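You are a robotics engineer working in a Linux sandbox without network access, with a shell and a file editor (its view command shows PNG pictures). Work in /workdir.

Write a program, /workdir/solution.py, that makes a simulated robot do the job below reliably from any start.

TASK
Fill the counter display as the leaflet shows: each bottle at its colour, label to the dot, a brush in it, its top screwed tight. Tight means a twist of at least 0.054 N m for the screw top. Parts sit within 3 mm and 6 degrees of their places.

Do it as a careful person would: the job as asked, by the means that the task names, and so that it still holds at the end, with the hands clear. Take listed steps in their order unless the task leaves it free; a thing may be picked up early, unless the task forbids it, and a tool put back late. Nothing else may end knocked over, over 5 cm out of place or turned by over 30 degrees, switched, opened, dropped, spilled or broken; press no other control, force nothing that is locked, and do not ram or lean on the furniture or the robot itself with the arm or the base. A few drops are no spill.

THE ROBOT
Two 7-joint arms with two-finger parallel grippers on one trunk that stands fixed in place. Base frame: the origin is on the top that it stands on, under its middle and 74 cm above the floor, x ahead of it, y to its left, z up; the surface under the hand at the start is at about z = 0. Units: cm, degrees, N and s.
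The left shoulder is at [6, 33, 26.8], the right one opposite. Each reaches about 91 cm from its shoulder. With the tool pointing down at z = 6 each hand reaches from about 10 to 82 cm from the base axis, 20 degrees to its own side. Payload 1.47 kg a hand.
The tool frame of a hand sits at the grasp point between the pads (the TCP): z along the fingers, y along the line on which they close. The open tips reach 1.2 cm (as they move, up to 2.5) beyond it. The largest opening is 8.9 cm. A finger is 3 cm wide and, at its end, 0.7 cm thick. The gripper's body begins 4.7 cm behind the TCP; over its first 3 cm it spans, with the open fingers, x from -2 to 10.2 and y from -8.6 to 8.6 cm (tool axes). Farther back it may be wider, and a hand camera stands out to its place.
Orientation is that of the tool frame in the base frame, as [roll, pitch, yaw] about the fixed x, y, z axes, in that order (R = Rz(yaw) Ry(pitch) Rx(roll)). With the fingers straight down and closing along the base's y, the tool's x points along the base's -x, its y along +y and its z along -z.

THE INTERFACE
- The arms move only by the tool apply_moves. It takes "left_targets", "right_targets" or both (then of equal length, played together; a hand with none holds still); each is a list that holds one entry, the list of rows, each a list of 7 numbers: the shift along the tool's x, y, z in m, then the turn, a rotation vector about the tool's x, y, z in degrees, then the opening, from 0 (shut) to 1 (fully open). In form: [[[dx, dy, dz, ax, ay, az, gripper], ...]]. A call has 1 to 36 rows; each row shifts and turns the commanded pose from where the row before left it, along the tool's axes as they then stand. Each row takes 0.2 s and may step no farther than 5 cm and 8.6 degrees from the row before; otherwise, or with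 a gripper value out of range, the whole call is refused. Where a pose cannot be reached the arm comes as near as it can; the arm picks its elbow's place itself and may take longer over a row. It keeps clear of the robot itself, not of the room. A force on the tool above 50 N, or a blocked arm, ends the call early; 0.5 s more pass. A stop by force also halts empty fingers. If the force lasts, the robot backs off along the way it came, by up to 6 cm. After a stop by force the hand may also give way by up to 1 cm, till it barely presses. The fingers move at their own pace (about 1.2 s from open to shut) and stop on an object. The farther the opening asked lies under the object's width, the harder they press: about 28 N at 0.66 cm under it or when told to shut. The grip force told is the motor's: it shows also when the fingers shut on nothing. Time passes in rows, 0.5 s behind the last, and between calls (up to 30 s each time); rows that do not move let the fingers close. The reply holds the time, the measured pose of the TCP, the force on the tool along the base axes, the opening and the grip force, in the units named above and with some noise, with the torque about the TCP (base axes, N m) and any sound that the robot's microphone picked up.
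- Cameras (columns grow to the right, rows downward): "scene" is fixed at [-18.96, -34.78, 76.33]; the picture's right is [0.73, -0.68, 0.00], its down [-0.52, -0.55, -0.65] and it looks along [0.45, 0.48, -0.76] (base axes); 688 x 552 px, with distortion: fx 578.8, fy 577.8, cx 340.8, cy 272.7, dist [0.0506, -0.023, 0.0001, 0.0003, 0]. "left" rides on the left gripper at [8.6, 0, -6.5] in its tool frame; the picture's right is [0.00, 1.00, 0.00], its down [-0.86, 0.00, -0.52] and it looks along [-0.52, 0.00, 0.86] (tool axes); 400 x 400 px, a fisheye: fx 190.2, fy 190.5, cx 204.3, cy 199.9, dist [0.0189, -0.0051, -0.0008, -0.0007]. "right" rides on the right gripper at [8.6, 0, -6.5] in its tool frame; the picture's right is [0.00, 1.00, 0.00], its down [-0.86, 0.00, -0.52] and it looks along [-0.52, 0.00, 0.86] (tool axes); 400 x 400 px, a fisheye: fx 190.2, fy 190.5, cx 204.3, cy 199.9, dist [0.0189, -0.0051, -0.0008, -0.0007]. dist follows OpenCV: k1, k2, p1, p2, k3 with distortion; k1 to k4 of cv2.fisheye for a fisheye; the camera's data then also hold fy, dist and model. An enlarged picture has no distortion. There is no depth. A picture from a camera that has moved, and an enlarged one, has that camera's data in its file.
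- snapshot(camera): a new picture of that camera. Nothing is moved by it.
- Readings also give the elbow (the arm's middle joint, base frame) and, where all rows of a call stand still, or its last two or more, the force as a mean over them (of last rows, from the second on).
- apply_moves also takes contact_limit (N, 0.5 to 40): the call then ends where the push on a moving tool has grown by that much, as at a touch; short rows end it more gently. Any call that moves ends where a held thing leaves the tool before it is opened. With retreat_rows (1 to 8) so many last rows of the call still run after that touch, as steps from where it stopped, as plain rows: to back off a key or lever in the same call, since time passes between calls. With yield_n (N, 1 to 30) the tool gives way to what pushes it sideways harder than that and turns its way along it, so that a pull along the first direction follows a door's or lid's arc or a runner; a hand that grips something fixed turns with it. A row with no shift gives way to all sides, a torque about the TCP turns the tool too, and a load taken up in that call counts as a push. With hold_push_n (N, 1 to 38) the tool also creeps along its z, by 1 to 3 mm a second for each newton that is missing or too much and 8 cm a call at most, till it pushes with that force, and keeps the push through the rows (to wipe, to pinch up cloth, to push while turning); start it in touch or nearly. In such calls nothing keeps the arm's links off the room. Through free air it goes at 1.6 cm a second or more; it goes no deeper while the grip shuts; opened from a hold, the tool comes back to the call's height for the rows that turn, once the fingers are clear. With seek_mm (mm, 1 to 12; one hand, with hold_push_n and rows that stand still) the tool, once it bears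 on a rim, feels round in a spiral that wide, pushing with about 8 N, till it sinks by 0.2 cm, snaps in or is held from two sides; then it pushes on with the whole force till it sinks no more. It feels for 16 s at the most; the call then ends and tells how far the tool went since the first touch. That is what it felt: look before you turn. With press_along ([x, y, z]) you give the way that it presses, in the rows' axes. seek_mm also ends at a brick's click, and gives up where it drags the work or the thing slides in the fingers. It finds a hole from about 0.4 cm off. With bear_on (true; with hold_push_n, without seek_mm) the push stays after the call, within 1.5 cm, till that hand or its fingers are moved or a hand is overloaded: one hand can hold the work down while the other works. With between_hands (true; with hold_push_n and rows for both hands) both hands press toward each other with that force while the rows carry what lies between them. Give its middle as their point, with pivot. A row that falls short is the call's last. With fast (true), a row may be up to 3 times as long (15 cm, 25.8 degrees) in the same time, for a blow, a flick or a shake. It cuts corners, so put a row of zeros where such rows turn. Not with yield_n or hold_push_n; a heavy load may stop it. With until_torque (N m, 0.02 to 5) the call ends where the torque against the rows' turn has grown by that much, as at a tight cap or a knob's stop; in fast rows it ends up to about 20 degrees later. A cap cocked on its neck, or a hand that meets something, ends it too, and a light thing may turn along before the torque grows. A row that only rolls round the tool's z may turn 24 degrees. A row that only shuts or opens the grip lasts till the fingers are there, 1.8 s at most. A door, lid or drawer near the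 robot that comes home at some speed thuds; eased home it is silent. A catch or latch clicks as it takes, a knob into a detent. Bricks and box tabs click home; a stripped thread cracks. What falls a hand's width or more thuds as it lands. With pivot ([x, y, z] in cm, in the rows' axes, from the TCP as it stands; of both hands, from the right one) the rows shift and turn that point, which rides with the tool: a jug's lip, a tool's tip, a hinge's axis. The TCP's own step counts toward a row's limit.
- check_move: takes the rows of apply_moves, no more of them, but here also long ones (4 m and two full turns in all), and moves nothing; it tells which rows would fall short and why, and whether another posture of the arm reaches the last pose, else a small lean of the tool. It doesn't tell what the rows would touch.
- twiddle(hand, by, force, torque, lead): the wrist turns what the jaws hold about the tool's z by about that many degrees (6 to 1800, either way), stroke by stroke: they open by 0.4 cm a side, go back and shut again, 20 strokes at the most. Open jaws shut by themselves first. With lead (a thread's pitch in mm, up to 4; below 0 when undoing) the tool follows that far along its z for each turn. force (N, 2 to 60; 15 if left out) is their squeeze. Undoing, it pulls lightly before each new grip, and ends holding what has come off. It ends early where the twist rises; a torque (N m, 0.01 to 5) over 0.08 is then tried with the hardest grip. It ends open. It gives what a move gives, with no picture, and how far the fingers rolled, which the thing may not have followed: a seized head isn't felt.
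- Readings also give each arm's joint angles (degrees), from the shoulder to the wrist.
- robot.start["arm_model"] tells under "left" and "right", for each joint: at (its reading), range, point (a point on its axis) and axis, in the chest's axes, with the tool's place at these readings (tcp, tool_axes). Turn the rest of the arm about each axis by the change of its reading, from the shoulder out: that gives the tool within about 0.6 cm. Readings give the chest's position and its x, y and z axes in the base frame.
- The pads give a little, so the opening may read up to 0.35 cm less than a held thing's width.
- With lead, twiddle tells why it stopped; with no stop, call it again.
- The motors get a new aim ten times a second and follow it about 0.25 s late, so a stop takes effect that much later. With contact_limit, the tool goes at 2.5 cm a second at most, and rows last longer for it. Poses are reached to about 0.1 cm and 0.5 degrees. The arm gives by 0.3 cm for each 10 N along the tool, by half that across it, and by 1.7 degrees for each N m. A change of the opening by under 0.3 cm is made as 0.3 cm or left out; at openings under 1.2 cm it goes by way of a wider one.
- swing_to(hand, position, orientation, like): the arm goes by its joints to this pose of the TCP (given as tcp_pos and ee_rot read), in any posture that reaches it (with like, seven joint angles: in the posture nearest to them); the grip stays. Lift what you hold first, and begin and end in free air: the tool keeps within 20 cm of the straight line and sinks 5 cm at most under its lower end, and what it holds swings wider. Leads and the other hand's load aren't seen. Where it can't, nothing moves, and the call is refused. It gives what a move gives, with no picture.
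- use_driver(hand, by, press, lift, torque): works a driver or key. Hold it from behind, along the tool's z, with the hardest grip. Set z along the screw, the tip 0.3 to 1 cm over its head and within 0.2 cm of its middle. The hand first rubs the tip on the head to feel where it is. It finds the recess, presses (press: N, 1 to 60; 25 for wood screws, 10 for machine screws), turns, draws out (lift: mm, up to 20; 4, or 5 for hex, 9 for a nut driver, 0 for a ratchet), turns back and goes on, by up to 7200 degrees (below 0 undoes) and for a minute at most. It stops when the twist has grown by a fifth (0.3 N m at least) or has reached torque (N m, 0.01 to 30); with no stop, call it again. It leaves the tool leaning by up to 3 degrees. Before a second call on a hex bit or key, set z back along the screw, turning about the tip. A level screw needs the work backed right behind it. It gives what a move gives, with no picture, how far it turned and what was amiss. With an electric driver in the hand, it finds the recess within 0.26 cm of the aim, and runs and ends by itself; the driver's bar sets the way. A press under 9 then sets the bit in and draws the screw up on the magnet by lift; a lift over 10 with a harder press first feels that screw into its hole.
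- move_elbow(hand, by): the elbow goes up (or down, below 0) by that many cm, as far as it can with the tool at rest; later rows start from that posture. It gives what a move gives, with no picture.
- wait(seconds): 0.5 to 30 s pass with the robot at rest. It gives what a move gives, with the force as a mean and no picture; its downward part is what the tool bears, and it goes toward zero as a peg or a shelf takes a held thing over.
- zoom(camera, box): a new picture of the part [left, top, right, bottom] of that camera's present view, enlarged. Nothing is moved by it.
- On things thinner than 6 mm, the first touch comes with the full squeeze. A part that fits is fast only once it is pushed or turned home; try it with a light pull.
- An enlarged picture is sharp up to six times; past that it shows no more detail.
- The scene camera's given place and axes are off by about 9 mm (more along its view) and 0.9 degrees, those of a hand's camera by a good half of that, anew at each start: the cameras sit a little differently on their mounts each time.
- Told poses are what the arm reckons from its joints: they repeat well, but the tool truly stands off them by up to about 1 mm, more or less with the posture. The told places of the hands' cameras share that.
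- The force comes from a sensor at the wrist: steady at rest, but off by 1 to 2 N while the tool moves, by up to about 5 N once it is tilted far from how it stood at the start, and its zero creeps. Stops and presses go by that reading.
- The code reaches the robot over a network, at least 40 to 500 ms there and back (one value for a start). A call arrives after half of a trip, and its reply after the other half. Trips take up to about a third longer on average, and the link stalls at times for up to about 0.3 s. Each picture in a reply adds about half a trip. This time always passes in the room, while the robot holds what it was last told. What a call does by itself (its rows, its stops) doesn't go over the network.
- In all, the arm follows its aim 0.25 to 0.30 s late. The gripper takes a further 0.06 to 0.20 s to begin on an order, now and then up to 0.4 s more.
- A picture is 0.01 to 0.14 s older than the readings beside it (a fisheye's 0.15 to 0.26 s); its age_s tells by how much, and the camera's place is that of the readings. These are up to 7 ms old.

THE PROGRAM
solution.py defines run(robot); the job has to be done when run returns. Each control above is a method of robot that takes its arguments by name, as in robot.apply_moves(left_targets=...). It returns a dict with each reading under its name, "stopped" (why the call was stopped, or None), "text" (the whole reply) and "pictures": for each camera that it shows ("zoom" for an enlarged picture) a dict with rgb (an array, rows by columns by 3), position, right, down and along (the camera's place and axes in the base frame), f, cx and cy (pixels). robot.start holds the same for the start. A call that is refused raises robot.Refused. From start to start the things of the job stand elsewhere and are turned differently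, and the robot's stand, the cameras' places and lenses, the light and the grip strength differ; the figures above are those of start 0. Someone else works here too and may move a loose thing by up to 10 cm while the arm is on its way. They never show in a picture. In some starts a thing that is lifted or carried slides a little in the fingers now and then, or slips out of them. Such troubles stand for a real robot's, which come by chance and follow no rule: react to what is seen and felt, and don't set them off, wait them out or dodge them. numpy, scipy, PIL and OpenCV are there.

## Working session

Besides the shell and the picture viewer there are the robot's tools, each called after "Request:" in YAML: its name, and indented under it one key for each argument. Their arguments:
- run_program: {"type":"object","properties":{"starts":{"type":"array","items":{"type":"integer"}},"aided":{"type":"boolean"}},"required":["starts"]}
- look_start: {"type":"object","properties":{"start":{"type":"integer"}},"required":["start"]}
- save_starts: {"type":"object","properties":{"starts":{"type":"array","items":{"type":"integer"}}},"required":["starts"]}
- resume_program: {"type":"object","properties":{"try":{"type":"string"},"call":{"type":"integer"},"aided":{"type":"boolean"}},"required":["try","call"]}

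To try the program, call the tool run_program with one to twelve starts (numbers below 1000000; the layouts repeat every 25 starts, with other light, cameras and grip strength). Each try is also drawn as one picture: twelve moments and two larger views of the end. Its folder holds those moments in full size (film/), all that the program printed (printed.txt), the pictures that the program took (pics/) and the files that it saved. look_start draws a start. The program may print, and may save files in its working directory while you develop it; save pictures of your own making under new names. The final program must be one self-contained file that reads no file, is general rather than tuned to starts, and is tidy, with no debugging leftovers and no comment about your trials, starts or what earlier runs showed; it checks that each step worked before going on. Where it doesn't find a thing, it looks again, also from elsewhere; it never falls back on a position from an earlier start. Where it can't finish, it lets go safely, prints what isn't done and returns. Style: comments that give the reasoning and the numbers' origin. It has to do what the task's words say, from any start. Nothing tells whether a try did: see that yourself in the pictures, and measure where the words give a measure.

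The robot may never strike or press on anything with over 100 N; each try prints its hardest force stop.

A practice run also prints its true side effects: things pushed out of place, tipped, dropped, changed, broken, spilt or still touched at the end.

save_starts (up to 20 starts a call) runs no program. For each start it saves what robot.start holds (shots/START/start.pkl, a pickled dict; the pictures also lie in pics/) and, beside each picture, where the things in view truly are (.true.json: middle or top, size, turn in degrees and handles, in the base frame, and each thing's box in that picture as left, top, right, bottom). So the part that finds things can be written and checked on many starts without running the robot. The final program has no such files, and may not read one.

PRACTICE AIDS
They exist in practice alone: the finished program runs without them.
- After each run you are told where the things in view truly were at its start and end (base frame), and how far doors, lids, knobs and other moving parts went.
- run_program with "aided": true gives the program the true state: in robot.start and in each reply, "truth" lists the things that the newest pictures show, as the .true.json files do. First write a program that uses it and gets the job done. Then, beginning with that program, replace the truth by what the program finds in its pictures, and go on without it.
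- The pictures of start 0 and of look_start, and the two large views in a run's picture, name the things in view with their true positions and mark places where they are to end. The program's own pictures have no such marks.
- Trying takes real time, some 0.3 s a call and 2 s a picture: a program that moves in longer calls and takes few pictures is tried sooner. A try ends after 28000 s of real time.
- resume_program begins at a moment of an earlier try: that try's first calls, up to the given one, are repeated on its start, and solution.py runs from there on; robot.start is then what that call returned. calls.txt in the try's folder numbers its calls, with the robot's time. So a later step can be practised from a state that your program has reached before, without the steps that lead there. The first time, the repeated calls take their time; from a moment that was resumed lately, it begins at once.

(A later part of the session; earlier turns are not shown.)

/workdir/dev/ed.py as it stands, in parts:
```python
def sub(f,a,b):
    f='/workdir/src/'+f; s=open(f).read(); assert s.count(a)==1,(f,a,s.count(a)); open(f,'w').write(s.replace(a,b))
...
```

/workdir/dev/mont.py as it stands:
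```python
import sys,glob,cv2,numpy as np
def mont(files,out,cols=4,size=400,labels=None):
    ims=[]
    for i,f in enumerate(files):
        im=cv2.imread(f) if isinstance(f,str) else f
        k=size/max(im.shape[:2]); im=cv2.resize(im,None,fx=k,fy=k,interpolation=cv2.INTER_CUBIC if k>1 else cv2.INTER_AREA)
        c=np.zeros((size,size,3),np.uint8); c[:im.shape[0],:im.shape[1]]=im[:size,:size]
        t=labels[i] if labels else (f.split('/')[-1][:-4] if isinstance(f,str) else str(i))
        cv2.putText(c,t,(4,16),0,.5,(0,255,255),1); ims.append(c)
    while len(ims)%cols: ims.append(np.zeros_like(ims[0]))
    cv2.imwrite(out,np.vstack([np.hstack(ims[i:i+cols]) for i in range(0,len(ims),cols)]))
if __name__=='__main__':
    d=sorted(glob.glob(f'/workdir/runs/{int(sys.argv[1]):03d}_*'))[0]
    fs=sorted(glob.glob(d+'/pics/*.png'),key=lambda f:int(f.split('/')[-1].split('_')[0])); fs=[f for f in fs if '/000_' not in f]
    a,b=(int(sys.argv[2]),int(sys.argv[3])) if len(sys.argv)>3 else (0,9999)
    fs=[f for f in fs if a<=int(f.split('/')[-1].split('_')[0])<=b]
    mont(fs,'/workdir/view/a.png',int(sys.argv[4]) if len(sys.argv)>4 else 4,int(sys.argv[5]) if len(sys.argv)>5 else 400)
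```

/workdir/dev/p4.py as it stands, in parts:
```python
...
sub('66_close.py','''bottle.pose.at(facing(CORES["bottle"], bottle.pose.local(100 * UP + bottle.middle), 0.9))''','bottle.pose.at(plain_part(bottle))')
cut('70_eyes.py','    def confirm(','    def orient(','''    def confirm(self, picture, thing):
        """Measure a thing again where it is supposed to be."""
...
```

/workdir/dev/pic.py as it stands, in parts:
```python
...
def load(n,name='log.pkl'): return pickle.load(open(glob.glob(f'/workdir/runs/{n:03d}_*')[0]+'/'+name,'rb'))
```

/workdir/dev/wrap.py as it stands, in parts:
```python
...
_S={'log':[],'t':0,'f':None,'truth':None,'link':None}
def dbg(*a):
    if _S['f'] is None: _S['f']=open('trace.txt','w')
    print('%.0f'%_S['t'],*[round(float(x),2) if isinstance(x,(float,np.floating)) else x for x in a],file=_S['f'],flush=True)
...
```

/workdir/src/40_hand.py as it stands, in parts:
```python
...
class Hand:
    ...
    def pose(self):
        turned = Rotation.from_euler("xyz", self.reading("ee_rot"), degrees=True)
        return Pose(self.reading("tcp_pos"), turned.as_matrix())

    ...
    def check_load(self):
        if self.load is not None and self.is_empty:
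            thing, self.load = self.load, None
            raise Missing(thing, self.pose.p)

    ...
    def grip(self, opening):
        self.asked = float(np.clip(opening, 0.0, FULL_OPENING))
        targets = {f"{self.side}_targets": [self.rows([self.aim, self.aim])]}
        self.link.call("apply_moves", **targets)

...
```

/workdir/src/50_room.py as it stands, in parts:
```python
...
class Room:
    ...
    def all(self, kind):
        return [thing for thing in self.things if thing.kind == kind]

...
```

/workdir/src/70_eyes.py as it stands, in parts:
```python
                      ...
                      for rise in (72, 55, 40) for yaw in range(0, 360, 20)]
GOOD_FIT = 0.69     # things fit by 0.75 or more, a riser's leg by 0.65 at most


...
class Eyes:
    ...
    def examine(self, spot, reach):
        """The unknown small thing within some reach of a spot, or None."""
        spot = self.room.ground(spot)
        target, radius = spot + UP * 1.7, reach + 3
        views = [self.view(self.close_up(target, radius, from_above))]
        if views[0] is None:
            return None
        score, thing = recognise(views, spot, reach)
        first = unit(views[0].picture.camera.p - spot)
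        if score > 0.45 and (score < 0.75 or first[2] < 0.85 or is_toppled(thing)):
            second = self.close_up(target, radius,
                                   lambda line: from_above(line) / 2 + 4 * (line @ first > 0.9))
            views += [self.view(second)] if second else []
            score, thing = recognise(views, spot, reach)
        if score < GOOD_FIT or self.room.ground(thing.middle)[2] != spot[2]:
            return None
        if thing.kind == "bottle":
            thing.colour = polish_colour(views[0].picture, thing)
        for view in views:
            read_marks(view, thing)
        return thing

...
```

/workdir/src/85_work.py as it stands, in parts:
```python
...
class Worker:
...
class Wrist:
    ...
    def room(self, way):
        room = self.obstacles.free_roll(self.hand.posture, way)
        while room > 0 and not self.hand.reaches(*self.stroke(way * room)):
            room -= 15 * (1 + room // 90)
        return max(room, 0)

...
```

```bash
cd /workdir/src; cat 90_job.py; cd ../dev; cat build.py wrap.py few.py full.py g3.py
```

```text
# ======================================================================================
# Finding the things, at first and again
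# ======================================================================================

# The leaflet's steps in their order, and how many things each of them takes.
STEPS = {"bottle": 6, "brush": 6, "top": 6, "card": 1}


class Finder:
    def __init__(self, room, mover, eyes):
        self.room, self.mover, self.eyes = room, mover, eyes

    def lacks(self, *kinds):
        return any(len(self.room.all(kind)) < STEPS[kind] for kind in kinds)

    def look_round(self):
        """Find the display, learn the cameras on it, and map the table on both sides."""
        room, eyes = self.room, self.eyes
        for hand in room.hands:
            hand.move(hand.aim.raised(max(33 - hand.aim.p[2], 0)), rest=0)
            eyes.add(hand.snapshot())
        display = eyes.find_display()
        for hand in sorted(room.hands, key=self.mover.cost_of):
            display = eyes.learn_camera(hand, display)
            side = np.sign(hand.arm.shoulder[1])
            for x, y in ((46, 8), (46, 32), (42, 54), (22, 38)):
                eyes.overview(x, display.p[1] + side * y, hands=[hand])
            eyes.overview(12, side * 14, hands=[hand])
        room.things = [Thing("display", display)]
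        table = TableMap(eyes.survey)
        self.find_blocks(table)
        room.furniture.carve(eyes.survey, room.things)
        self.find_small_things(table)
        room.furniture.carve(eyes.survey, room.things)

    def find_blocks(self, table, kinds=("rack", "rest"), near=None):
        """Find the rack with its brushes and the rest with its card, or note that they moved."""
        for kind in kinds:
            known = self.room.all(kind)
            others = [thing for thing in self.room.things
                      if thing not in known and thing.base not in known]
            pose = table.find_block(kind, others, near, 15)
            if pose is not None and known:
                if abs(wrap(pose.yaw - known[0].pose.yaw)) > 90:
                    pose = pose @ upright((0, 0, 0), 180)
                self.room.shift(known[0], pose)
            elif pose is not None:
                block = Thing(kind, pose)
                rider, seats = ("brush", RACK_HOLES) if kind == "rack" else ("card", [UP * 0.6])
                self.room.things += [block] + [Thing(rider, pose @ Pose(p), block) for p in seats]

    def find_at(self, spot, reach=2.0):
        """Look closely at a spot. Tells if a thing was there that wasn't known."""
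        thing = self.eyes.examine(spot, reach)
        if thing is None or not self.lacks(thing.kind) or any(
                norm(thing.middle - other.middle) < 1.5 for other in self.room.things):
            return False
        dbg("found", thing.kind, thing.middle, thing.pose.R[2, 2], truth_of(thing.kind, thing.middle))  # DBG
        self.room.things.append(thing)
        return True

    def find_small_things(self, table, near=None, most_misses=8):
        spots = table.spots(self.room.things)
        dbg("spots", np.array([score for score, _ in spots[:18]]))  # DBG
        for _, spot in spots:
            if not self.lacks("bottle", "brush", "top") or most_misses == 0:
                break
            is_near = near is None or norm((spot - near)[:2]) < 16
            if is_near and all(norm((thing.middle - spot)[:2]) > 2.2 for thing in self.room.things):
                most_misses -= not self.find_at(spot)

    def find_on_blocks(self, near=None):
        """What has dropped may lie on the display or the rack, where the map doesn't show it."""
        spots = [block.middle + x * block.pose.R[:, 0]
                 for kind, xs in (("display", (-12, -4, 4, 12)), ("rack", (-2, 2)))
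                 for block in self.room.all(kind) for x in xs]
        for spot in spots:
            if self.lacks("bottle", "brush", "top") and (near is None or norm(spot - near) < 25):
                self.find_at(spot, 6.0)

    def map_again(self, near=None):
        """A new map, about a place or of the whole table."""
        self.eyes.survey = []
        if near is None:
            middle = self.room.all("display")[0].middle[1]
            places = [(x, middle + y) for y in range(-42, 43, 21) for x in (14, 30, 46)]
        else:
            x, y = np.clip(near[0], 14, 36), near[1]
            places = [(x - 6, y - 14), (x + 10, y - 10), (x, y), (x + 10, y + 10), (x - 6, y + 14)]
        for x, y in places:
            self.eyes.overview(x, y)
        self.room.furniture.carve(self.eyes.survey, self.room.things)
        return TableMap(self.eyes.survey)

    def search_table(self):
        table = self.map_again()
        self.find_blocks(table, [kind for kind in ("rack", "rest") if not self.room.all(kind)])
        self.find_small_things(table, most_misses=4)
        self.find_on_blocks()
        self.find_small_things(table, most_misses=12)

    def find_again(self, thing, near):
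        """A thing may have been moved by 10 cm, or have dropped from the hand."""
        if thing.kind == "display":
            self.room.shift(thing, self.eyes.find_display(thing.pose))
            return
        if thing.base is not None and thing.home is None:
            block, before = thing.base, thing.base.pose
            thing.has_stayed = self.eyes.is_in_seat(thing)
            if thing.has_stayed:
                return
            self.find_blocks(self.map_again(block.middle), [block.kind], block.pose.p)
            if before.gap(block.pose)[0] > 0.5 or thing.kind == "card":
                return
        self.room.things.remove(thing)
        if not self.find_at(near, 4.0):
            self.find_small_things(self.map_again(near), near, most_misses=3)
            self.find_on_blocks(near)
        again = self.room.things[-1]
        if again.kind == thing.kind and norm(again.middle - thing.middle) < 0.5:
            again.has_stayed, again.troubles = True, thing.troubles


# ======================================================================================
# The job
# ======================================================================================

class Job:
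    def __init__(self, robot):
        self.link = Link(robot)
        self.room = Room([Hand(self.link, side) for side in ("left", "right")])
        self.mover = Mover(self.room)
        self.eyes = Eyes(self.room, self.mover)
        self.finder = Finder(self.room, self.mover, self.eyes)
        self.worker = Worker(self.room, self.mover, self.eyes)

    def done(self, kind):
        return [thing for thing in self.room.all(kind)
                if thing.home is not None and (kind != "top" or thing.is_tight)]

    def pocket_for(self, thing):
        """A bottle goes by its colour; brushes and tops go into the next open bottle."""
        others = self.room.all(thing.kind)
        free = sorted(set(range(len(POCKETS))) - {other.home for other in others})
        if thing.kind != "bottle":
            if _S.get("few"): free = [k for k in free if k in {b.home for b in self.room.all("bottle")}]  # DBG
            return free[0]
        loose = [bottle for bottle in others if bottle.home is None]
        dots = vec(*[np.median(self.eyes.dot_colours[k], axis=0) for k in free])
        _, best = linear_sum_assignment(norm(vec(*[b.colour for b in loose])[:, None] - dots))
        return free[best[loose.index(thing)]]

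    def bring(self, thing):
        """One move of a thing: into the display if that can be done, else to a free place."""
        k = self.pocket_for(thing)
        hand = next((hand for hand in self.room.hands if hand.load is thing), None)
        if hand is None:
            self.eyes.study(thing)
            planner = Planner(self.room, self.mover, thing, seat_of(thing.kind, k))
            plan = planner.best_take()
            if plan is None:    # more pictures may show more room, or the thing as it really is
                self.finder.map_again(thing.middle)
                raise Missing(thing, thing.middle)
            hand, posture, grasp = plan
            dbg("TAKE", thing.kind, k, thing.middle, hand.side, "lean", np.degrees(np.arccos(-grasp.R[2, 2] * 0.9999999)), posture.round())  # DBG
            self.worker.take(thing, hand, posture, grasp)
            if hand.load is None:
                return None
        planner = Planner(self.room, self.mover, thing, seat_of(thing.kind, k))
        plans = list(itertools.product(LIMITS, planner.goals()))
        # What didn't get home may sit askew in the fingers; it is better taken anew.
        for limit, goal in sorted(plans, key=lambda plan: hand.has_missed and plan[1] == "home"):
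            plan = planner.best_put(hand, hand.hold.inverse(), goal, limit + 0.4)
            if plan: dbg("PUT", goal, limit, plan[1].p, plan[0].round())  # DBG
            if plan and goal == "home":
                return self.worker.insert(hand, *plan, k)
            if plan:
                return self.worker.set_down(hand, *plan)
        self.put_back(hand)
        raise Trouble(f"there is no way on for the {thing.kind}")

    def put_back(self, hand):
        """Set a load down where it was taken from."""
        planner, place = Planner(self.room, self.mover, hand.load, None), hand.load.pose
        _, posture = planner.reach_to_put(hand, hand.hold.inverse(), place, "back")
        if posture is None:
            raise Trouble(f"there is no way back for the {hand.load.kind}")
        self.worker.set_down(hand, posture, place)

    def tighten(self, top):
        plan = Planner(self.room, self.mover, top, seat_of("top", top.home)).best_screwing()
        if plan is None:
            raise Trouble("no hand can turn a top")
        dbg("TIGHTEN", plan[0].side, plan[1].round(), np.degrees(np.arcsin(plan[3].R[0, 2])))  # DBG
        self.worker.tighten(top, *plan)

    def next_thing(self, kind):
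        """What a hand holds; else the nearest thing, leaving those that gave trouble for last."""
        here = (self.mover.working or self.room.hands[0]).pose.p
        held = [hand.load for hand in self.room.hands if hand.load is not None]
        waiting = held or [thing for thing in self.room.all(kind) if thing not in self.done(kind)]
        return min(waiting, default=None,
                   key=lambda thing: (thing.troubles, thing.home is None, norm(thing.middle - here)))

    def step(self, kind):
        """One of the leaflet's steps. After any trouble it looks again and plans anew."""
        missing, searches, troubles = None, 0, 0
        for _ in range(70):
            thing, count = self.next_thing(kind), len(self.done(kind))
            if count == STEPS[kind]:
                return
            if troubles > 12 or (thing is None and searches > 2):
                break
            try:
                if missing is not None:
                    missing, lost = None, missing
                    self.finder.find_again(lost.thing, lost.near)
                elif thing is None or (self.finder.lacks(kind) and searches == 0):
                    searches += 1
                    self.finder.search_table()
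                elif thing.home is not None:
                    self.tighten(thing)
                else:
                    self.bring(thing)
            except SETBACKS as trouble:
                if not isinstance(trouble, Trouble): dbg("GLITCH", _tb.format_exc())  # DBG
                dbg("TROUBLE", trouble); dump(self, "trouble")  # DBG
                missing = trouble if isinstance(trouble, Missing) else None
                troubles += 1
                if thing is not None:
                    thing.troubles += 1
            if len(self.done(kind)) > count:
                dbg("DONE", kind, count + 1, truth_of(kind, thing.middle))  # DBG
                searches = troubles = 0
                for hand in self.room.hands:
                    hand.failed_postures = []
        raise Trouble(f"a {kind} can't be found or brought to its place")

    def do(self):
        for tries_left in (2, 1, 0):
            try:
                self.finder.look_round()
                break
            except SETBACKS as trouble:
                dbg("TROUBLE", trouble)  # DBG
                self.eyes.forget()
                if not tries_left:
                    raise
        dump(self, "seen")  # DBG
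        for kind in STEPS:
            self.step(kind)

    def withdraw(self):
        """Set down what is still held, and take both arms up and away from the table."""
        for hand in self.room.hands:
            with contextlib.suppress(*SETBACKS):
                if hand.load is not None:
                    self.put_back(hand)
        for hand in sorted(self.room.hands, key=self.mover.cost_of):
            with contextlib.suppress(*SETBACKS):
                self.mover.park(hand, vec(60, 0, 0))


def run(robot):
    job = Job(robot)
    try:
        job.do()
        print("The display is filled.")
    except SETBACKS as trouble:
        left = [f"{count - len(job.done(kind))} x {kind}" for kind, count in STEPS.items()
                if len(job.done(kind)) < count]
        print(f"Not done: {', '.join(left)}, as {trouble}.")
    job.withdraw()
import sys,glob,re
def source(dbg=True):
    s=''.join(open(f).read() for f in sorted(glob.glob('/workdir/src/*.py')))
    if not dbg: s=''.join(l for l in s.splitlines(True) if '# DBG' not in l)
    return s.rstrip()+'\n'
if __name__=='__main__':
    if sys.argv[1]=='final': s=source(False)
    else: s=source()+'\n'+open('/workdir/dev/wrap.py').read()+''.join(open('/workdir/dev/'+f).read() for f in sys.argv[2:])
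    open('/workdir/solution.py','w').write(s); compile(s,'solution.py','exec'); print(len(s.splitlines()),'lines')
# ---- development wrapper ----
import pickle as _pk, time as _tm, sys as _sys, traceback as _tb
np.set_printoptions(precision=2,suppress=True,linewidth=250)
_S={'log':[],'t':0,'f':None,'truth':None,'link':None}
def dbg(*a):
    if _S['f'] is None: _S['f']=open('trace.txt','w')
    print('%.0f'%_S['t'],*[round(float(x),2) if isinstance(x,(float,np.floating)) else x for x in a],file=_S['f'],flush=True)
_call=Link.call
def _logged(self,control,**a):
    _S['link']=self; q0=control=='swing_to' and self.readings[a['hand']+'_joint angles']
    try: r=_call(self,control,**a)
    except Trouble as e:
        h=a.get('hand'); dbg('REFUSED',control,e,h and np.array(a.get('like',[])),h and self.readings[h+'_joint angles'],h and self.readings[('left' if h=='right' else 'right')+'_joint angles']); raise
    _S['t']=self.readings['time']; _S['n']=_S.get('n',0)+1
    if control=='swing_to':
        _S.setdefault('swings',[]).append(dict(t=_S['t'],hand=a['hand'],q0=q0,like=a['like'],q1=r[a['hand']+'_joint angles'],oq=r[('left' if a['hand']=='right' else 'right')+'_joint angles'],stopped=r['stopped']))
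        if r['stopped'] and 'force' in r['stopped']: dbg('CRASH',_S['swings'][-1],r[a['hand']+'_wrist_force'])
    if r.get('truth') is not None: _S['truth']=r['truth']
    odd=[l for l in r['text'].split('\n') if not l.startswith(('left_','right_','chest','time','left joints','right joints','head pan','stops so far')) and 'changed by as much' not in l]
    odd=[l[:200] for l in odd]
    if odd and control not in('snapshot','zoom'): dbg('  TEXT',control,odd)
    if control in('snapshot','zoom'): _S['data']={k:v for k,v in list(r['pictures'].values())[0].items() if k!='rgb'}
    return r
Link.call=_logged
def _wrap_pic(name):
    f=getattr(Hand,name)
    def g(self,*a):
        p=f(self,*a)
        if p is not None:
            p.n=len(_S['log']); fr=_sys._getframe(1)
            _S['log'].append(dict(tag=fr.f_code.co_name,up=fr.f_back.f_code.co_name,side=self.side,data=_S['data'],tool=(p.tool.p,p.tool.R),truth=_S['truth'],t=_S['t'],args=a,q=self.posture,oq=np.array(self.link.readings[('left' if self.side=='right' else 'right')+'_joint angles']),w=self.opening,load=self.load and (self.load.kind,self.hold.p,self.hold.R),call=_S['n']))
            _S.setdefault('mounts',{})[self.side]=self.mount
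        return p
    setattr(Hand,name,g)
_wrap_pic('snapshot'); _wrap_pic('zoom')
def _finish(main):
    def run(robot):
        t0=_tm.time(); _S['start']={k:v for k,v in robot.start.items() if k!='pictures'}
        try: main(robot)
        except Exception: dbg(_tb.format_exc()); print(_tb.format_exc()[-600:])
        _pk.dump(dict(swings=_S.get('swings'),log=_S['log'],start=_S['start'],mounts={s:(m.place,m.twist) for s,m in _S.get('mounts',{}).items()}),open('log.pkl','wb')); dbg('END real',_tm.time()-t0,'cpu',_tm.process_time())
    return run
if 'run' in globals(): run=_finish(run)
def _state(job):
    def P(p): return p and (p.p,p.R)
    T=job.room.things
    return dict(things=[dict(kind=t.kind,pose=P(t.pose),base=T.index(t.base) if t.base in T else None,home=t.home,marks=t.marks,colour=t.colour) for t in T],
      hands=[dict(side=h.side,load=T.index(h.load) if h.load in T else None,hold=P(h.hold),asked=h.asked,failed=list(h.failed_postures),mount=(h.mount.place,h.mount.twist)) for h in job.room.hands],
      readings={k:v for k,v in job.link.readings.items() if k not in('pictures','truth')},sides=job.room.sides,field=job.room.furniture.field.astype(np.float16),working=job.mover.working and job.mover.working.side,dots=job.eyes.dot_colours)
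def dump(job,name):
    _S['k']=_S.get('k',0)+1
    if _S['k']<12: _pk.dump(_state(job),open('state_%s_%d.pkl'%(name,_S['t']),'wb'))
def truth_of(kind,near):
    N={'bottle':'square bottle','brush':'bottle brush insert','top':'screw top','card':'header card','display':'counter display'}
    T=[t for t in _S['truth'] or [] if t['name']==N[kind]]
    t=min(T,key=lambda t:norm(vec(*t['centre'])-near),default=None)
    return t and (vec(*t['centre'])-near,t['yaw'],t['tilt'])

def _few(**counts):
    def do(self):
        self.finder.look_round(); dump(self,'seen'); _S['few']=True; _S['job']=self
        for kind,n in counts.items():
            if kind=='top' and _S.get('upright_first'):
                for t in self.room.all('top'): t.troubles=-1*t.pose.is_upright
            STEPS[kind]=n; self.step(kind)
    Job.do=do
def _truth(name,near):
    T=[t for t in _S['truth'] or [] if t['name']==name]
    return min(T,key=lambda t:norm(vec(*t['centre'])-near),default=None)
def report(job):
    D=_truth('counter display',vec(0,0,0))
    if not D: return
    P=upright(vec(*D['centre'])*(1,1,0),D['yaw']); d=job.room.all('display')[0].pose
    if abs(wrap(P.yaw-d.yaw))>90: P=P@upright((0,0,0),180)
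    P=P@Pose((0,-3.3,0))
    for name,y in (('square bottle',3.2),('bottle brush insert',3.2),('screw top',3.2),('header card',7.42)):
        out=[]
        for t in _S['truth']:
            c=P.local(t['centre'])
            if t['name']==name and abs(c[0])<16 and -2<c[1]<9: out.append('(%.1f %.1f z%.1f y%d t%d)'%((c[0]%5-2.5) if y<5 else c[0],c[1]-y,c[2],wrap(t['yaw']-D['yaw']),t['tilt']))
        dbg('REPORT',name,*out)
_wd=Job.withdraw
def wd(self):
    _wd(self); d=self.room.all('display')[0]
    self.eyes.close_up(d.pose.at((0,3,5)),17,lambda v: abs(v[2]-.64)*4+3+3*v@d.pose.R[:,1],self.room.things)
    report(self); _wd(self)
Job.withdraw=wd
from env import *
import env
# recognise dropped things in run 39
ims=[];ls=[]
for R in runs(39):
    job=load_state(R,'seen'); room=job.room; D=room.all('display')[0]
    for i,t in enumerate(room.all('bottle')[:6]): t.pose=D.pose@Pose(seat_of('bottle',i)); t.base=D; t.home=i
    room.things=[t for t in room.things if t.kind not in('top',)]
    for i,e in enumerate(R.log):
        if e['tag']=='close_up' and e['up']=='_do' and e['args'][1]==5:
            c=e['args'][0]; T=min(e['truth'],key=lambda t:norm(vec(*t['centre'])-c))
            if T['name']=='bottle brush insert' and T['tilt']<5: continue
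            views=[View(R.pic(j),room.things) for j in (i-1,i) if R.log[j]['up']=='_do' and R.pic(j).inside(R.pic(j).project(c),30)]
            sc=[]; dbg=lambda *a: None
            env.dbg=lambda *a: sc.append(a[2])
            s,th=recognise(views,room.ground(c),3.0)
            cen=th.pose.at((0,0,{'brush':2.6,'top':1.7,'bottle':2.45}[th.kind]))
            print(R.n,i,len(views),T['name'][-12:],c[2],T['tilt'],'->',th.kind,'%.2f'%s,cen-c,sc[-1])
            if c[2]>1.2 or s<.72:
                v=views[-1]; ims+=[v.picture.rgb[:,:,::-1].copy(),cv2.cvtColor(np.uint8(v.unknown*255),8)]; ls+=['%d %d'%(R.n,i),'%s %.2f'%(th.kind,s)]
mont(ims[:32],'/workdir/view/a.png',8,180,ls)
```

```bash
cd /workdir/dev; cat env.py; cat drop0.py; cat x2.py; cat ed.py; time python3 g3.py
```

```text
import sys,glob,pickle,time
sys.path.insert(0,'/workdir/dev')
import build
from mont import mont
exec(compile(build.source(),'sol','exec'))
def dbg(*a,**k): pass
np.set_printoptions(precision=2,suppress=True,linewidth=200)
def rpose(r,h): return Pose(r[h+'_tcp_pos'],Rotation.from_euler('xyz',r[h+'_ee_rot'],degrees=True).as_matrix())
def rundirs(n): return sorted(glob.glob(f'/workdir/runs/{n:03d}_*'),key=lambda d:int(d.split('start')[-1]))
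class Run:
    def __init__(s,d):
        s.d=d; s.n=int(d.split('start')[-1]); P=pickle.load(open(d+'/log.pkl','rb')); s.log=P['log']; s.start=P['start']; s.mounts={}
        for h,(p,t) in P['mounts'].items(): m=s.mounts[h]=Mount(); m.place,m.twist=p,t
        s.files=sorted([f for f in glob.glob(d+'/pics/*.png') if '/000_' not in f],key=lambda f:int(f.split('/')[-1].split('_')[0]))[-len(s.log):]
    def pic(s,i):
        e=s.log[i]; p=Picture(dict(e['data'],rgb=cv2.imread(s.files[i])[:,:,::-1].copy()),Pose(*e['tool']),s.mounts[e['side']]); p.e=e; p.n=i; return p
    def truth(s):
        out=[]
        for e in s.log:
            for t in e['truth'] or []:
                if not any(o['name']==t['name'] and norm(vec(*o['centre'])-t['centre'])<.8 for o in out): out.append(t)
        return out
def runs(*ns): return [Run(d) for n in ns for d in rundirs(n)]
def dump(*a): pass
def truth_of(*a): pass
def load_state(run,name):
    d=run.d if hasattr(run,'d') else run; S=pickle.load(open(sorted(glob.glob(f'{d}/state_{name}*.pkl'))[0],'rb')); st=pickle.load(open(d+'/log.pkl','rb'))['start']
    class R: start=dict(st,**S['readings'],pictures={'left':None,'right':None}); Refused=KeyError
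    job=Job(R); room=job.room
    for t in S['things']:
        th=Thing(t['kind'],Pose(*t['pose'])); th.home,th.marks,th.colour=t['home'],t['marks'],t['colour']; room.things.append(th)
    for t,th in zip(S['things'],room.things): th.base=None if t['base'] is None else room.things[t['base']]
    for h,H in zip(S['hands'],room.hands):
        H.load=None if h['load'] is None else room.things[h['load']]; H.hold=h['hold'] and Pose(*h['hold']); H.asked=h['asked']; H.failed_postures=h['failed']; H.mount.place,H.mount.twist=h['mount']
        if H.side==S['working']: job.mover.working=H
    room.sides=S['sides']; job.eyes.dot_colours=S['dots']
    if S['field'] is not None: room.furniture.field=S['field'].astype(float)
    return job
_S={}

def _do(self):
    self.finder.look_round(); dump(self,'seen'); self.step('bottle')
    room=self.room; D=room.all('display')[0]; rng=np.random.default_rng(int(abs(D.pose.p[0]*1e4)))
    for kind in('brush','top','card'):
        for n,thing in enumerate(list(room.all(kind))):
            if kind=='top' and n>3: break
            try:
                self.eyes.study(thing); seat=seat_of(kind,n)
                plan=Planner(room,self.mover,thing,seat).best_take(); hand=plan[0]
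                self.worker.take(thing,*plan)
                if hand.load is None: continue
                f=0 if (rng.random()<.35 and kind!='top') or kind=='card' else rng.random()**(1.5 if kind=='brush' else .7)
                if f:
                    hand.move(hand.aim.raised(max(0,15-hand.aim.p[2])),rest=0)
                    by=(D.pose.at(seat)-hand.aim.p)*(1,1,0)*f
                    if not hand.reaches(hand.aim.shifted(by)): by=by*0
                    hand.move(hand.aim.shifted(by),rest=0)
                at=(hand.pose@hand.hold).at(CORES[kind].mean(axis=0)); hand.load=None; hand.grip(hand.width+1.5); room.things.remove(thing)
                self.link.call('wait',seconds=1.5); before=list(_S['truth'])
                t=at*(1,1,0)+UP*2.5
                self.eyes.close_up(t,12 if kind=='card' else 8,from_above); a=len(_S['log'])-1
                N={'brush':'bottle brush insert','top':'screw top','card':'header card'}[kind]
                T=[x for x in _S['truth'] if x['name']==N and not any(norm(vec(*x['centre'])-o.pose.at((0,0,{'brush':2.6,'top':1.7,'card':5.5}[kind])))<1 for o in room.all(kind)) and not any(norm(vec(*x['centre'])-c)<.5 for c in _S.get('old',[]))]
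                T=min(T,key=lambda x:norm(vec(*x['centre'])[:2]-at[:2]),default=None)
                if T:
                    c=vec(*T['centre']); _S.setdefault('old',[]).append(c)
                    self.eyes.close_up(c,10 if kind=='card' else 5,lambda l:abs(l[2]-.82)*8+1)
                dbg('DROP',kind,'f',f,'from',at,'pic',a,'->',T and (c,'moved',round(norm((c-at)[:2]),1),'tilt',T['tilt'],'rack',room.all('rack')[0].pose.local(c),'disp',D.pose.local(c)))
            except SETBACKS as e: dbg('TROUBLE',e)
Job.do=_do
_few(bottle=2,brush=2,top=2,card=1)
_wd=Job.withdraw
def wd(self):
    _wd(self); d=self.room.all('display')[0]
    self.eyes.close_up(d.pose.at((0,3,5)),17,lambda v: abs(v[2]-.64)*4+3+3*v@d.pose.R[:,1],self.room.things)
    report(self)
Job.withdraw=wd
def sub(f,a,b):
    f='/workdir/src/'+f; s=open(f).read(); assert s.count(a)==1,(f,a,s.count(a)); open(f,'w').write(s.replace(a,b))
def cut(f,a,b,new):
    """replace from the start of a up to (not including) b"""
    f='/workdir/src/'+f; s=open(f).read(); assert s.count(a)==1,(f,a,s.count(a)); i=s.index(a); j=s.index(b,i+1) if b else len(s); open(f,'w').write(s[:i]+new+s[j:])
150 92 2 brush insert 4.7 20 -> bottle 0.41 [-2.9  -1.64 -0.05] [0.41 0.18 0.13 0.16 0.19 0.15]
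150 96 2 brush insert 0.4 84 -> brush 0.68 [-0.13  0.12  0.02] [0.24 0.35 0.18 0.68 0.26 0.24]
150 100 1 brush insert 0.5 84 -> brush 0.70 [ 0.02 -0.01 -0.08] [0.08 0.09 0.07 0.7  0.28 0.18]
150 124 1 screw top 1.7 180 -> top 0.84 [ 0.06 -0.04  0.  ] [0.39 0.39 0.3  0.48 0.84 0.49]
151 101 1 brush insert 2.5 80 -> brush 0.65 [-0.02 -0.02  0.12] [0.1  0.11 0.1  0.65 0.3  0.25]
151 105 2 brush insert 1.5 113 -> brush 0.57 [ 0.02  0.12 -1.08] [0.19 0.13 0.08 0.57 0.22 0.22]
151 110 1 brush insert 2.6 84 -> brush 0.78 [-0.15 -0.06  0.02] [0.27 0.3  0.1  0.78 0.27 0.25]
151 130 2 screw top 1.7 180 -> top 0.85 [-0.   -0.07  0.  ] [0.39 0.29 0.22 0.37 0.85 0.38]
152 94 1 brush insert 0.5 84 -> brush 0.81 [ 0.04 -0.05 -0.08] [0.18 0.2  0.17 0.81 0.16 0.23]
152 98 2 brush insert 0.4 84 -> brush 0.79 [ 0.01 -0.06  0.02] [0.12 0.18 0.13 0.79 0.22 0.23]
152 101 1 brush insert 0.4 84 -> brush 0.73 [ 0.   -0.07  0.02] [0.21 0.09 0.08 0.73 0.3  0.19]
152 120 1 screw top 0.9 90 -> top 0.88 [ 0.01 -0.07  0.05] [0.58 0.61 0.38 0.4  0.5  0.88]
153 102 1 brush insert 5.4 84 -> brush 0.70 [-0.18  0.05  0.02] [0.08 0.1  0.1  0.7  0.22 0.26]
153 107 2 brush insert 2.6 84 -> brush 0.57 [ 0.01 -0.12  0.02] [0.26 0.27 0.2  0.57 0.27 0.24]
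153 117 2 screw top 3.1 90 -> top 0.42 [ 0.3  -0.09  0.8 ] [0.22 0.25 0.29 0.21 0.42 0.31]
157 108 1 brush insert 0.5 84 -> brush 0.77 [-0.07 -0.01 -0.08] [0.08 0.09 0.07 0.77 0.19 0.21]
157 111 1 brush insert 1.6 115 -> brush 0.71 [-0.11 -0.69 -1.18] [0.26 0.1  0.08 0.71 0.28 0.26]
157 129 1 screw top 0.9 90 -> top 0.90 [-0.03  0.07  0.05] [0.36 0.63 0.36 0.4  0.48 0.9 ]
159 90 2 brush insert 0.4 84 -> brush 0.79 [ 0.02 -0.06  0.02] [0.13 0.2  0.14 0.79 0.2  0.21]
159 98 2 brush insert 2.6 84 -> brush 0.64 [ 0.08 -0.1   0.02] [0.14 0.08 0.06 0.64 0.18 0.19]
159 112 1 screw top 0.9 90 -> top 0.88 [ 0.   -0.08  0.05] [0.37 0.38 0.35 0.36 0.59 0.88]
159 117 2 screw top 0.9 90 -> top 0.86 [-0.02 -0.02  0.05] [0.33 0.36 0.28 0.38 0.54 0.86]
real	0m19.667s
user	0m18.555s
sys	0m0.163s
```

```bash
cd /workdir/dev; cat g1.py; echo ------; cat g2.py; echo -----; cat troubles.sh tr.sh; nproc; ls ../runs | tail -30
```

```text
from env import *
import env
R=Run('/workdir/runs/036_start154')
ims=[]
for i,e in enumerate(R.log):
    if e['tag']=='take' and (600<e['t']<900 or 1125<e['t']<1145):
        p=R.pic(i); pt=e['args'][0]; kind='brush' if e['t']<1000 else 'top'
        th=Thing(kind,Pose((pt[0],pt[1],.8 if kind=='brush' else 0)),base=1 if kind=='brush' else None)
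        views=[(p,p.tinted)]
        if th.base:
            wood=th.pose.at(circle(1.6,RACK_TOP-th.pose.p[2])); views=[(p,p.unlike(np.median(p.sample(p.tint,wood),axis=0)))]
        s,pose=match_shape(views,th,[0],1.0); pose,f,g=fit_outline(views,plain_part(th),pose,2)
        print(i,e['t'],e['side'],'%.2f fit %.2f growth %.2f'%(s,f,g))
        ims+=[cv2.resize(p.rgb[:,:,::-1],(200,200)),cv2.cvtColor(cv2.resize(np.uint8(views[0][1]*255),(200,200)),8)]
while len(ims)%6: ims.append(ims[0]*0)
cv2.imwrite('/workdir/view/a.png',np.vstack([np.hstack(ims[i:i+6]) for i in range(0,len(ims),6)]))
------
from env import *
L=[(150,102),(150,91),(151,100),(151,104),(151,109),(153,101),(153,106),(153,116),(157,110),(159,97),(159,103),(152,97)]
R={n:Run('/workdir/runs/039_start%d'%n) for n in {a for a,b in L}}
fs=[];ls=[]
for n,i in L:
    for k in (0,1): fs.append(R[n].files[i+k]); ls.append('%d %d'%(n,i+k))
mont(fs,'/workdir/view/a.png',6,240,ls)
-----
#!/bin/bash
for d in /workdir/runs/$(printf %03d $1)_start*; do echo "== ${d##*start}: $(grep TROUBLE $d/trace.txt | sed "s/TROUBLE //; s/isn't where it was/MISSING/; s/the //g; s/there is //; s/would fall short from this posture/SHORT/" | awk '{t=$1; $1=""; if($0!=p){printf "%s%s;",t,$0} else printf "%s,",t; p=$0}' | cut -c1-${W:-420})"; done
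#!/bin/bash
# tr.sh RUN START [from_time] [to_time] [exclude regex]
f=$(ls -d /workdir/runs/$(printf %03d $1)_start$2)/trace.txt
awk -v a=${3:-0} -v b=${4:-999999} '($1+0>=a && $1+0<=b) || $1!~/^[0-9]/' $f | grep -v "every row is in reach\|${5:-recognise}" | sed 's/  */ /g; s/\[ /[/g; s/\. / /g; s/\.\]/]/g; s/ \]/]/g' | awk '{k=$2 $3 $4 $5 $6} k!=p && k!=pp && k!=ppp {print} {ppp=pp; pp=p; p=k}' | cut -c1-${W:-150}
2
035_start132
035_start133
035_start134
035_start136
035_start138
035_start140
035_start141
035_start143
035_start148
035_start149
036_start150
036_start151
036_start152
036_start153
036_start154
036_start156
036_start157
036_start159
036_start160
036_start163
036_start165
036_start174
037_start156
038_start157
039_start150
039_start151
039_start152
039_start153
039_start157
039_start159
```

```bash
cd /workdir/dev; cp -r ../src ../src_bak7; cat > drop1.py <<'EOF'

# test of the recovery: the fingers open for a moment while a thing is carried
_P=dict(bottle=.15,brush=.45,top=.25,card=.5)
_take=Worker.take
def _drop(hand):
    kind=hand.load.kind; at=(hand.pose@hand.hold).p; asked=hand.asked
    hand.grip(hand.width+1.5); hand.grip(asked); dbg('DROP',kind,at); _S['drop']=None; hand.check_load()
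def take(self,thing,hand,*a):
    _take(self,thing,hand,*a); _S['drop']=None
    rng=_S.setdefault('rng',np.random.default_rng(int(abs(self.room.all('display')[0].pose.p[0]*1e4))))
    if hand.load is not None and rng.random()<_P[thing.kind] and _S.get('nd'+thing.kind,0)<(1 if thing.kind=='card' else 3):
        _S['nd'+thing.kind]=_S.get('nd'+thing.kind,0)+1
        if thing.kind=='card' or rng.random()<(.2 if thing.kind=='brush' else .4): _drop(hand)
        else: _S['drop']=(hand,rng.uniform(.15,.8))
Worker.take=take
_swing=Hand.swing
def swing(self,posture,pose=None):
    if _S.get('drop') and _S['drop'][0] is self and self.load is not None:
        _swing(self,self.posture+_S['drop'][1]*(posture-self.posture)); _drop(self)
    _swing(self,posture,pose)
Hand.swing=swing
EOF
python3 - <<'EOF'
from ed import *
sub('70_eyes.py','''GOOD_FIT = 0.69     # things fit by 0.75 or more, a riser's leg by 0.65 at most
''','''# Bottles and tops fit by 0.75 or more, a riser's leg by 0.65 at most. A brush's bristles
# hardly show, but nothing else fits its shape by more than 0.5.
GOOD_FIT = {"bottle": 0.69, "top": 0.69, "brush": 0.55}
''')
sub('70_eyes.py','score < GOOD_FIT or','score < GOOD_FIT[thing.kind] or')
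EOF
python3 build.py dev few.py full.py drop1.py
```

```text
2865 lines
```

Request:
run_program:
  starts: [150,151,152,153,157,159]
  aided: true

```text
start 150: the program ran to its end; ended at 1994 s after 1284 calls; force stops 0; side effects: none; picture: runs/040_start150/film.png
truly, at the start (base frame, cm): counter display middle [27.3, 20.8, 1.1], turned -135.0 degrees; square bottle middle [25.1, 67.1, 2.5], turned -108.0 degrees; bottle brush insert middle [19.5, -2.2, 3.4], turned -57.0 degrees; square bottle middle [0.5, -14.2, 2.5], turned -24.0 degrees; bottle brush insert middle [21.4, -5.2, 3.4], turned -57.0 degrees; square bottle middle [38.0, 52.0, 2.5], turned -110.0 degrees; bottle brush insert middle [23.3, -8.1, 3.4], turned -57.0 degrees; square bottle middle [11.9, 56.5, 2.5], turned -119.0 degrees; bottle brush insert middle [22.9, -0.1, 3.4], turned -57.0 degrees; square bottle middle [43.8, 57.1, 2.5], turned 94.0 degrees; bottle brush insert middle [24.7, -3.0, 3.4], turned -57.0 degrees; square bottle middle [17.6, -14.8, 2.5], turned -111.0 degrees; bottle brush insert middle [26.6, -6.0, 3.4], turned -57.0 degrees; header card middle [37.8, -7.3, 6.1], turned -87.0 degrees; screw top middle [13.1, 43.3, 1.7], turned -76.0 degrees; screw top middle [21.2, 50.8, 1.0], turned 136.0 degrees
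truly, at the end (base frame, cm): counter display middle [27.3, 20.8, 1.1], turned -135.0 degrees; square bottle middle [36.2, 29.6, 3.7], turned -135.0 degrees; bottle brush insert middle [36.2, 29.6, 4.5], turned 50.0 degrees; square bottle middle [32.6, 26.0, 3.7], turned -135.0 degrees; bottle brush insert middle [18.4, 12.0, 4.5], turned -69.0 degrees; square bottle middle [29.1, 22.5, 3.7], turned -135.0 degrees; bottle brush insert middle [32.6, 26.0, 4.5], turned 14.0 degrees; square bottle middle [25.5, 19.0, 3.7], turned -135.0 degrees; bottle brush insert middle [25.4, 19.1, 4.5], turned -27.0 degrees; square bottle middle [21.9, 15.5, 3.7], turned -135.0 degrees; bottle brush insert middle [21.9, 15.6, 4.5], turned -26.0 degrees; square bottle middle [18.4, 12.0, 3.7], turned -135.0 degrees; bottle brush insert middle [29.1, 22.6, 4.5], turned -16.0 degrees; header card middle [30.2, 17.7, 6.3], turned -136.0 degrees; screw top middle [25.5, 19.0, 6.7], turned -145.0 degrees; screw top middle [21.9, 15.5, 6.7], turned -71.0 degrees
The display is filled.

start 151: the program ran to its end; ended at 3031 s after 1855 calls; force stops 0; side effects: none; picture: runs/040_start151/film.png
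truly, at the start (base frame, cm): counter display middle [21.3, -11.2, 1.1], turned -87.0 degrees; square bottle middle [19.5, 35.4, 2.5], turned 161.0 degrees; bottle brush insert middle [22.4, -32.7, 3.4], turned -112.0 degrees; square bottle middle [6.2, -50.0, 2.5], turned -22.0 degrees; bottle brush insert middle [21.1, -35.9, 3.4], turned -112.0 degrees; square bottle middle [42.1, 22.1, 2.5], turned -44.0 degrees; bottle brush insert middle [19.7, -39.1, 3.4], turned -112.0 degrees; square bottle middle [32.2, 10.1, 2.5], turned -79.0 degrees; bottle brush insert middle [26.1, -34.2, 3.4], turned -112.0 degrees; square bottle middle [24.3, 26.1, 2.5], turned 70.0 degrees; bottle brush insert middle [24.8, -37.4, 3.4], turned -112.0 degrees; square bottle middle [13.9, -47.9, 2.5], turned -60.0 degrees; bottle brush insert middle [23.4, -40.7, 3.4], turned -112.0 degrees; header card middle [34.8, -30.8, 6.1], turned -87.0 degrees; screw top middle [6.4, 6.4, 1.0], turned 139.0 degrees; screw top middle [12.1, 17.4, 1.0], turned 133.0 degrees
truly, at the end (base frame, cm): counter display middle [21.0, -11.0, 1.1], turned -86.0 degrees; square bottle middle [20.2, 1.5, 3.7], turned -87.0 degrees; bottle brush insert middle [38.9, -3.3, 0.5], turned -84.0 degrees; square bottle middle [20.6, -3.5, 3.7], turned -86.0 degrees; bottle brush insert middle [20.6, -3.6, 4.5], turned 3.0 degrees; square bottle middle [20.9, -8.5, 3.7], turned -87.0 degrees; square bottle middle [21.2, -13.5, 3.7], turned -87.0 degrees; bottle brush insert middle [31.6, -23.3, 1.7], turned 59.0 degrees; square bottle middle [21.5, -18.5, 3.7], turned -87.0 degrees; bottle brush insert middle [20.9, -8.5, 4.5], turned 4.0 degrees; square bottle middle [21.8, -23.5, 3.7], turned -86.0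 degrees; bottle brush insert middle [20.3, 1.5, 4.5], turned -56.0 degrees; header card middle [34.8, -30.8, 6.1], turned -87.0 degrees; screw top middle [6.4, 6.4, 1.0], turned 139.0 degrees; screw top middle [12.1, 17.4, 1.0], turned 133.0 degrees; screw top middle [18.9, 12.2, 1.0], turned 81.0 degrees
Not done: 3 x brush, 6 x top, 1 x card, as a brush can't be found or brought to its place.

start 152: the program ran to its end; ended at 1320 s after 880 calls; force stops 0; side effects: none; picture: runs/040_start152/film.png
truly, at the start (base frame, cm): counter display middle [24.6, -21.0, 1.1], turned -89.0 degrees; square bottle middle [15.9, 20.7, 2.5], turned 162.0 degrees; bottle brush insert middle [14.4, -43.1, 3.4], turned -76.0 degrees; square bottle middle [7.1, -52.6, 2.5], turned -124.0 degrees; bottle brush insert middle [15.2, -46.5, 3.4], turned -76.0 degrees; square bottle middle [26.2, 15.1, 2.5], turned -7.0 degrees; bottle brush insert middle [16.0, -49.9, 3.4], turned -76.0 degrees; bottle brush insert middle [18.2, -42.1, 3.4], turned -76.0 degrees; square bottle middle [38.6, 12.0, 2.5], turned -97.0 degrees; bottle brush insert middle [19.1, -45.5, 3.4], turned -76.0 degrees; square bottle middle [27.5, -63.3, 2.5], turned -164.0 degrees; bottle brush insert middle [19.9, -48.9, 3.4], turned -76.0 degrees; header card middle [37.1, -44.3, 6.1], turned -86.0 degrees; screw top middle [19.5, 6.4, 1.0], turned 143.0 degrees; screw top middle [29.0, -0.7, 1.0], turned -50.0 degrees; screw top middle [36.8, 4.0, 1.0], turned -39.0 degrees
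truly, at the end (base frame, cm): counter display middle [24.6, -21.0, 1.1], turned -89.0 degrees; square bottle middle [24.4, -8.5, 3.7], turned -89.0 degrees; bottle brush insert middle [7.4, -53.5, 0.4], turned -50.0 degrees; square bottle middle [24.4, -13.6, 3.7], turned -89.0 degrees; bottle brush insert middle [24.6, -23.5, 4.5], turned 2.0 degrees; square bottle middle [24.5, -18.6, 3.7], turned -90.0 degrees; bottle brush insert middle [23.0, -42.6, 0.4], turned -8.0 degrees; square bottle middle [24.6, -23.6, 3.7], turned -89.0 degrees; bottle brush insert middle [24.4, -8.6, 4.5], turned 65.0 degrees; square bottle middle [24.6, -28.5, 3.7], turned -89.0 degrees; bottle brush insert middle [24.5, -18.5, 4.5], turned 0.0 degrees; square bottle middle [24.7, -33.5, 3.7], turned -90.0 degrees; bottle brush insert middle [24.5, -13.5, 4.5], turned 0.0 degrees; header card middle [37.1, -44.3, 6.1], turned -86.0 degrees; screw top middle [5.5, -10.0, 1.0], turned -164.0 degrees; screw top middle [19.5, 6.4, 1.0], turned 143.0 degrees
Not done: 2 x brush, 6 x top, 1 x card, as a brush can't be found or brought to its place.

start 153: the program ran to its end; ended at 2830 s after 1867 calls; force stops 0; side effects: none; picture: runs/040_start153/film.png
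truly, at the start (base frame, cm): counter display middle [23.5, -21.4, 1.1], turned 91.0 degrees; square bottle middle [6.8, 11.8, 2.5], turned -62.0 degrees; bottle brush insert middle [20.5, -41.5, 3.4], turned -90.0 degrees; square bottle middle [10.8, -45.5, 2.5], turned 82.0 degrees; bottle brush insert middle [20.5, -45.0, 3.4], turned -90.0 degrees; square bottle middle [38.3, -1.0, 2.5], turned 34.0 degrees; bottle brush insert middle [20.5, -48.5, 3.4], turned -90.0 degrees; square bottle middle [13.7, 15.0, 2.5], turned 54.0 degrees; bottle brush insert middle [24.5, -41.5, 3.4], turned -90.0 degrees; square bottle middle [27.5, 20.1, 2.5], turned 130.0 degrees; bottle brush insert middle [24.5, -45.0, 3.4], turned -90.0 degrees; square bottle middle [19.5, -62.5, 2.5], turned 165.0 degrees; bottle brush insert middle [24.5, -48.5, 3.4], turned -90.0 degrees; header card middle [36.0, -43.9, 6.1], turned -83.0 degrees; screw top middle [30.9, 4.1, 1.0], turned -94.0 degrees; screw top middle [10.5, -1.7, 1.7], turned -117.0 degrees
truly, at the end (base frame, cm): counter display middle [23.5, -21.4, 1.1], turned 91.0 degrees; square bottle middle [23.7, -33.9, 3.7], turned 90.0 degrees; bottle brush insert middle [21.2, -36.7, 2.5], turned -139.0 degrees; square bottle middle [23.6, -28.9, 3.7], turned 90.0 degrees; bottle brush insert middle [23.5, -28.9, 4.5], turned -59.0 degrees; square bottle middle [23.5, -23.9, 3.7], turned 91.0 degrees; bottle brush insert middle [23.6, -33.9, 4.5], turned -88.0 degrees; square bottle middle [23.5, -18.9, 3.7], turned 91.0 degrees; bottle brush insert middle [25.2, -38.3, 0.5], turned -87.0 degrees; square bottle middle [23.4, -13.9, 3.7], turned 91.0 degrees; bottle brush insert middle [40.5, -26.9, 0.5], turned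 -124.0 degrees; square bottle middle [23.3, -8.9, 3.7], turned 91.0 degrees; bottle brush insert middle [23.5, -23.9, 4.5], turned -59.0 degrees; header card middle [36.0, -43.9, 6.1], turned -83.0 degrees; screw top middle [30.9, 4.1, 1.0], turned -94.0 degrees; screw top middle [10.5, -1.7, 1.7], turned -117.0 degrees
Not done: 3 x brush, 6 x top, 1 x card, as a brush can't be found or brought to its place.

start 157: the program ran to its end; ended at 1362 s after 871 calls; force stops 0; side effects: none; picture: runs/040_start157/film.png
truly, at the start (base frame, cm): counter display middle [19.1, 8.2, 1.1], turned -88.0 degrees; bottle brush insert middle [19.7, -15.1, 3.4], turned -95.0 degrees; square bottle middle [5.2, -24.0, 2.5], turned 110.0 degrees; bottle brush insert middle [19.4, -18.6, 3.4], turned -95.0 degrees; square bottle middle [44.4, 36.7, 2.5], turned 7.0 degrees; bottle brush insert middle [19.1, -22.1, 3.4], turned -95.0 degrees; square bottle middle [19.7, 47.5, 2.5], turned -100.0 degrees; bottle brush insert middle [23.7, -15.4, 3.4], turned -95.0 degrees; square bottle middle [26.6, 55.6, 2.5], turned -54.0 degrees; bottle brush insert middle [23.4, -18.9, 3.4], turned -95.0 degrees; square bottle middle [26.9, -33.1, 2.5], turned -34.0 degrees; bottle brush insert middle [23.1, -22.4, 3.4], turned -95.0 degrees; header card middle [32.2, -12.1, 6.1], turned -87.0 degrees; screw top middle [28.3, 24.6, 1.7], turned -72.0 degrees; screw top middle [17.1, 31.0, 1.0], turned 82.0 degrees; screw top middle [37.4, 22.6, 1.7], turned -90.0 degrees
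truly, at the end (base frame, cm): counter display middle [19.1, 8.2, 1.1], turned -88.0 degrees; square bottle middle [18.8, 20.7, 3.7], turned -88.0 degrees; bottle brush insert middle [18.8, 20.7, 4.5], turned -94.0 degrees; square bottle middle [18.9, 15.7, 3.7], turned -88.0 degrees; bottle brush insert middle [25.8, -0.3, 0.5], turned -38.0 degrees; square bottle middle [19.1, 10.7, 3.7], turned -88.0 degrees; bottle brush insert middle [19.0, -21.9, 3.4], turned -95.0 degrees; square bottle middle [19.2, 5.7, 3.7], turned -89.0 degrees; bottle brush insert middle [18.9, 15.8, 4.5], turned -124.0 degrees; square bottle middle [19.2, 0.7, 3.7], turned -88.0 degrees; bottle brush insert middle [23.3, -18.8, 3.4], turned -95.0 degrees; square bottle middle [19.4, -4.3, 3.7], turned -88.0 degrees; bottle brush insert middle [23.0, -22.3, 3.4], turned -95.0 degrees; header card middle [32.2, -12.1, 6.1], turned -87.0 degrees; screw top middle [28.3, 24.6, 1.7], turned -72.0 degrees; screw top middle [17.1, 31.0, 1.0], turned 82.0 degrees
Not done: 4 x brush, 6 x top, 1 x card, as a brush can't be found or brought to its place.

start 159: the program ran to its end; ended at 3469 s after 1772 calls; force stops 0; side effects: none; picture: runs/040_start159/film.png
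truly, at the start (base frame, cm): counter display middle [26.6, 13.7, 1.1], turned -175.0 degrees; square bottle middle [9.0, 47.4, 2.5], turned -142.0 degrees; bottle brush insert middle [17.9, -3.4, 3.4], turned -98.0 degrees; square bottle middle [8.8, -16.9, 2.5], turned 126.0 degrees; bottle brush insert middle [17.4, -6.9, 3.4], turned -98.0 degrees; square bottle middle [26.7, 54.5, 2.5], turned 155.0 degrees; bottle brush insert middle [16.9, -10.4, 3.4], turned -98.0 degrees; square bottle middle [16.1, 43.0, 2.5], turned -147.0 degrees; bottle brush insert middle [21.9, -4.0, 3.4], turned -98.0 degrees; square bottle middle [37.5, 58.7, 2.5], turned -118.0 degrees; bottle brush insert middle [21.4, -7.5, 3.4], turned -98.0 degrees; square bottle middle [28.9, -23.4, 2.5], turned -4.0 degrees; bottle brush insert middle [20.9, -10.9, 3.4], turned -98.0 degrees; header card middle [37.7, -7.7, 6.1], turned -109.0 degrees; screw top middle [2.5, 21.8, 1.0], turned -158.0 degrees; screw top middle [34.9, 40.0, 1.0], turned -151.0 degrees
truly, at the end (base frame, cm): counter display middle [26.6, 13.6, 1.1], turned -175.0 degrees; square bottle middle [39.0, 14.6, 3.7], turned -175.0 degrees; square bottle middle [34.1, 14.2, 3.7], turned -175.0 degrees; square bottle middle [29.1, 13.8, 3.7], turned -175.0 degrees; square bottle middle [24.1, 13.4, 3.7], turned -174.0 degrees; square bottle middle [19.1, 13.0, 3.7], turned -175.0 degrees; square bottle middle [14.1, 12.6, 3.7], turned -175.0 degrees; header card middle [32.4, -5.9, 1.2], turned -109.0 degrees; screw top middle [29.1, 13.8, 6.7], turned 178.0 degrees; screw top middle [24.1, 13.4, 6.7], turned -93.0 degrees; screw top middle [34.1, 14.2, 6.7], turned -50.0 degrees; screw top middle [14.1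, 12.6, 6.7], turned -174.0 degrees; screw top middle [39.0, 14.6, 6.7], turned -146.0 degrees; screw top middle [19.1, 13.0, 6.7], turned -106.0 degrees
solution.py:1226: UserWarning: Gimbal lock detected. Setting third angle to zero since it is not possible to uniquely determine all angles.
  hand.swing(posture, pose)
Not done: 1 x card, as a card can't be found or brought to its place.
```

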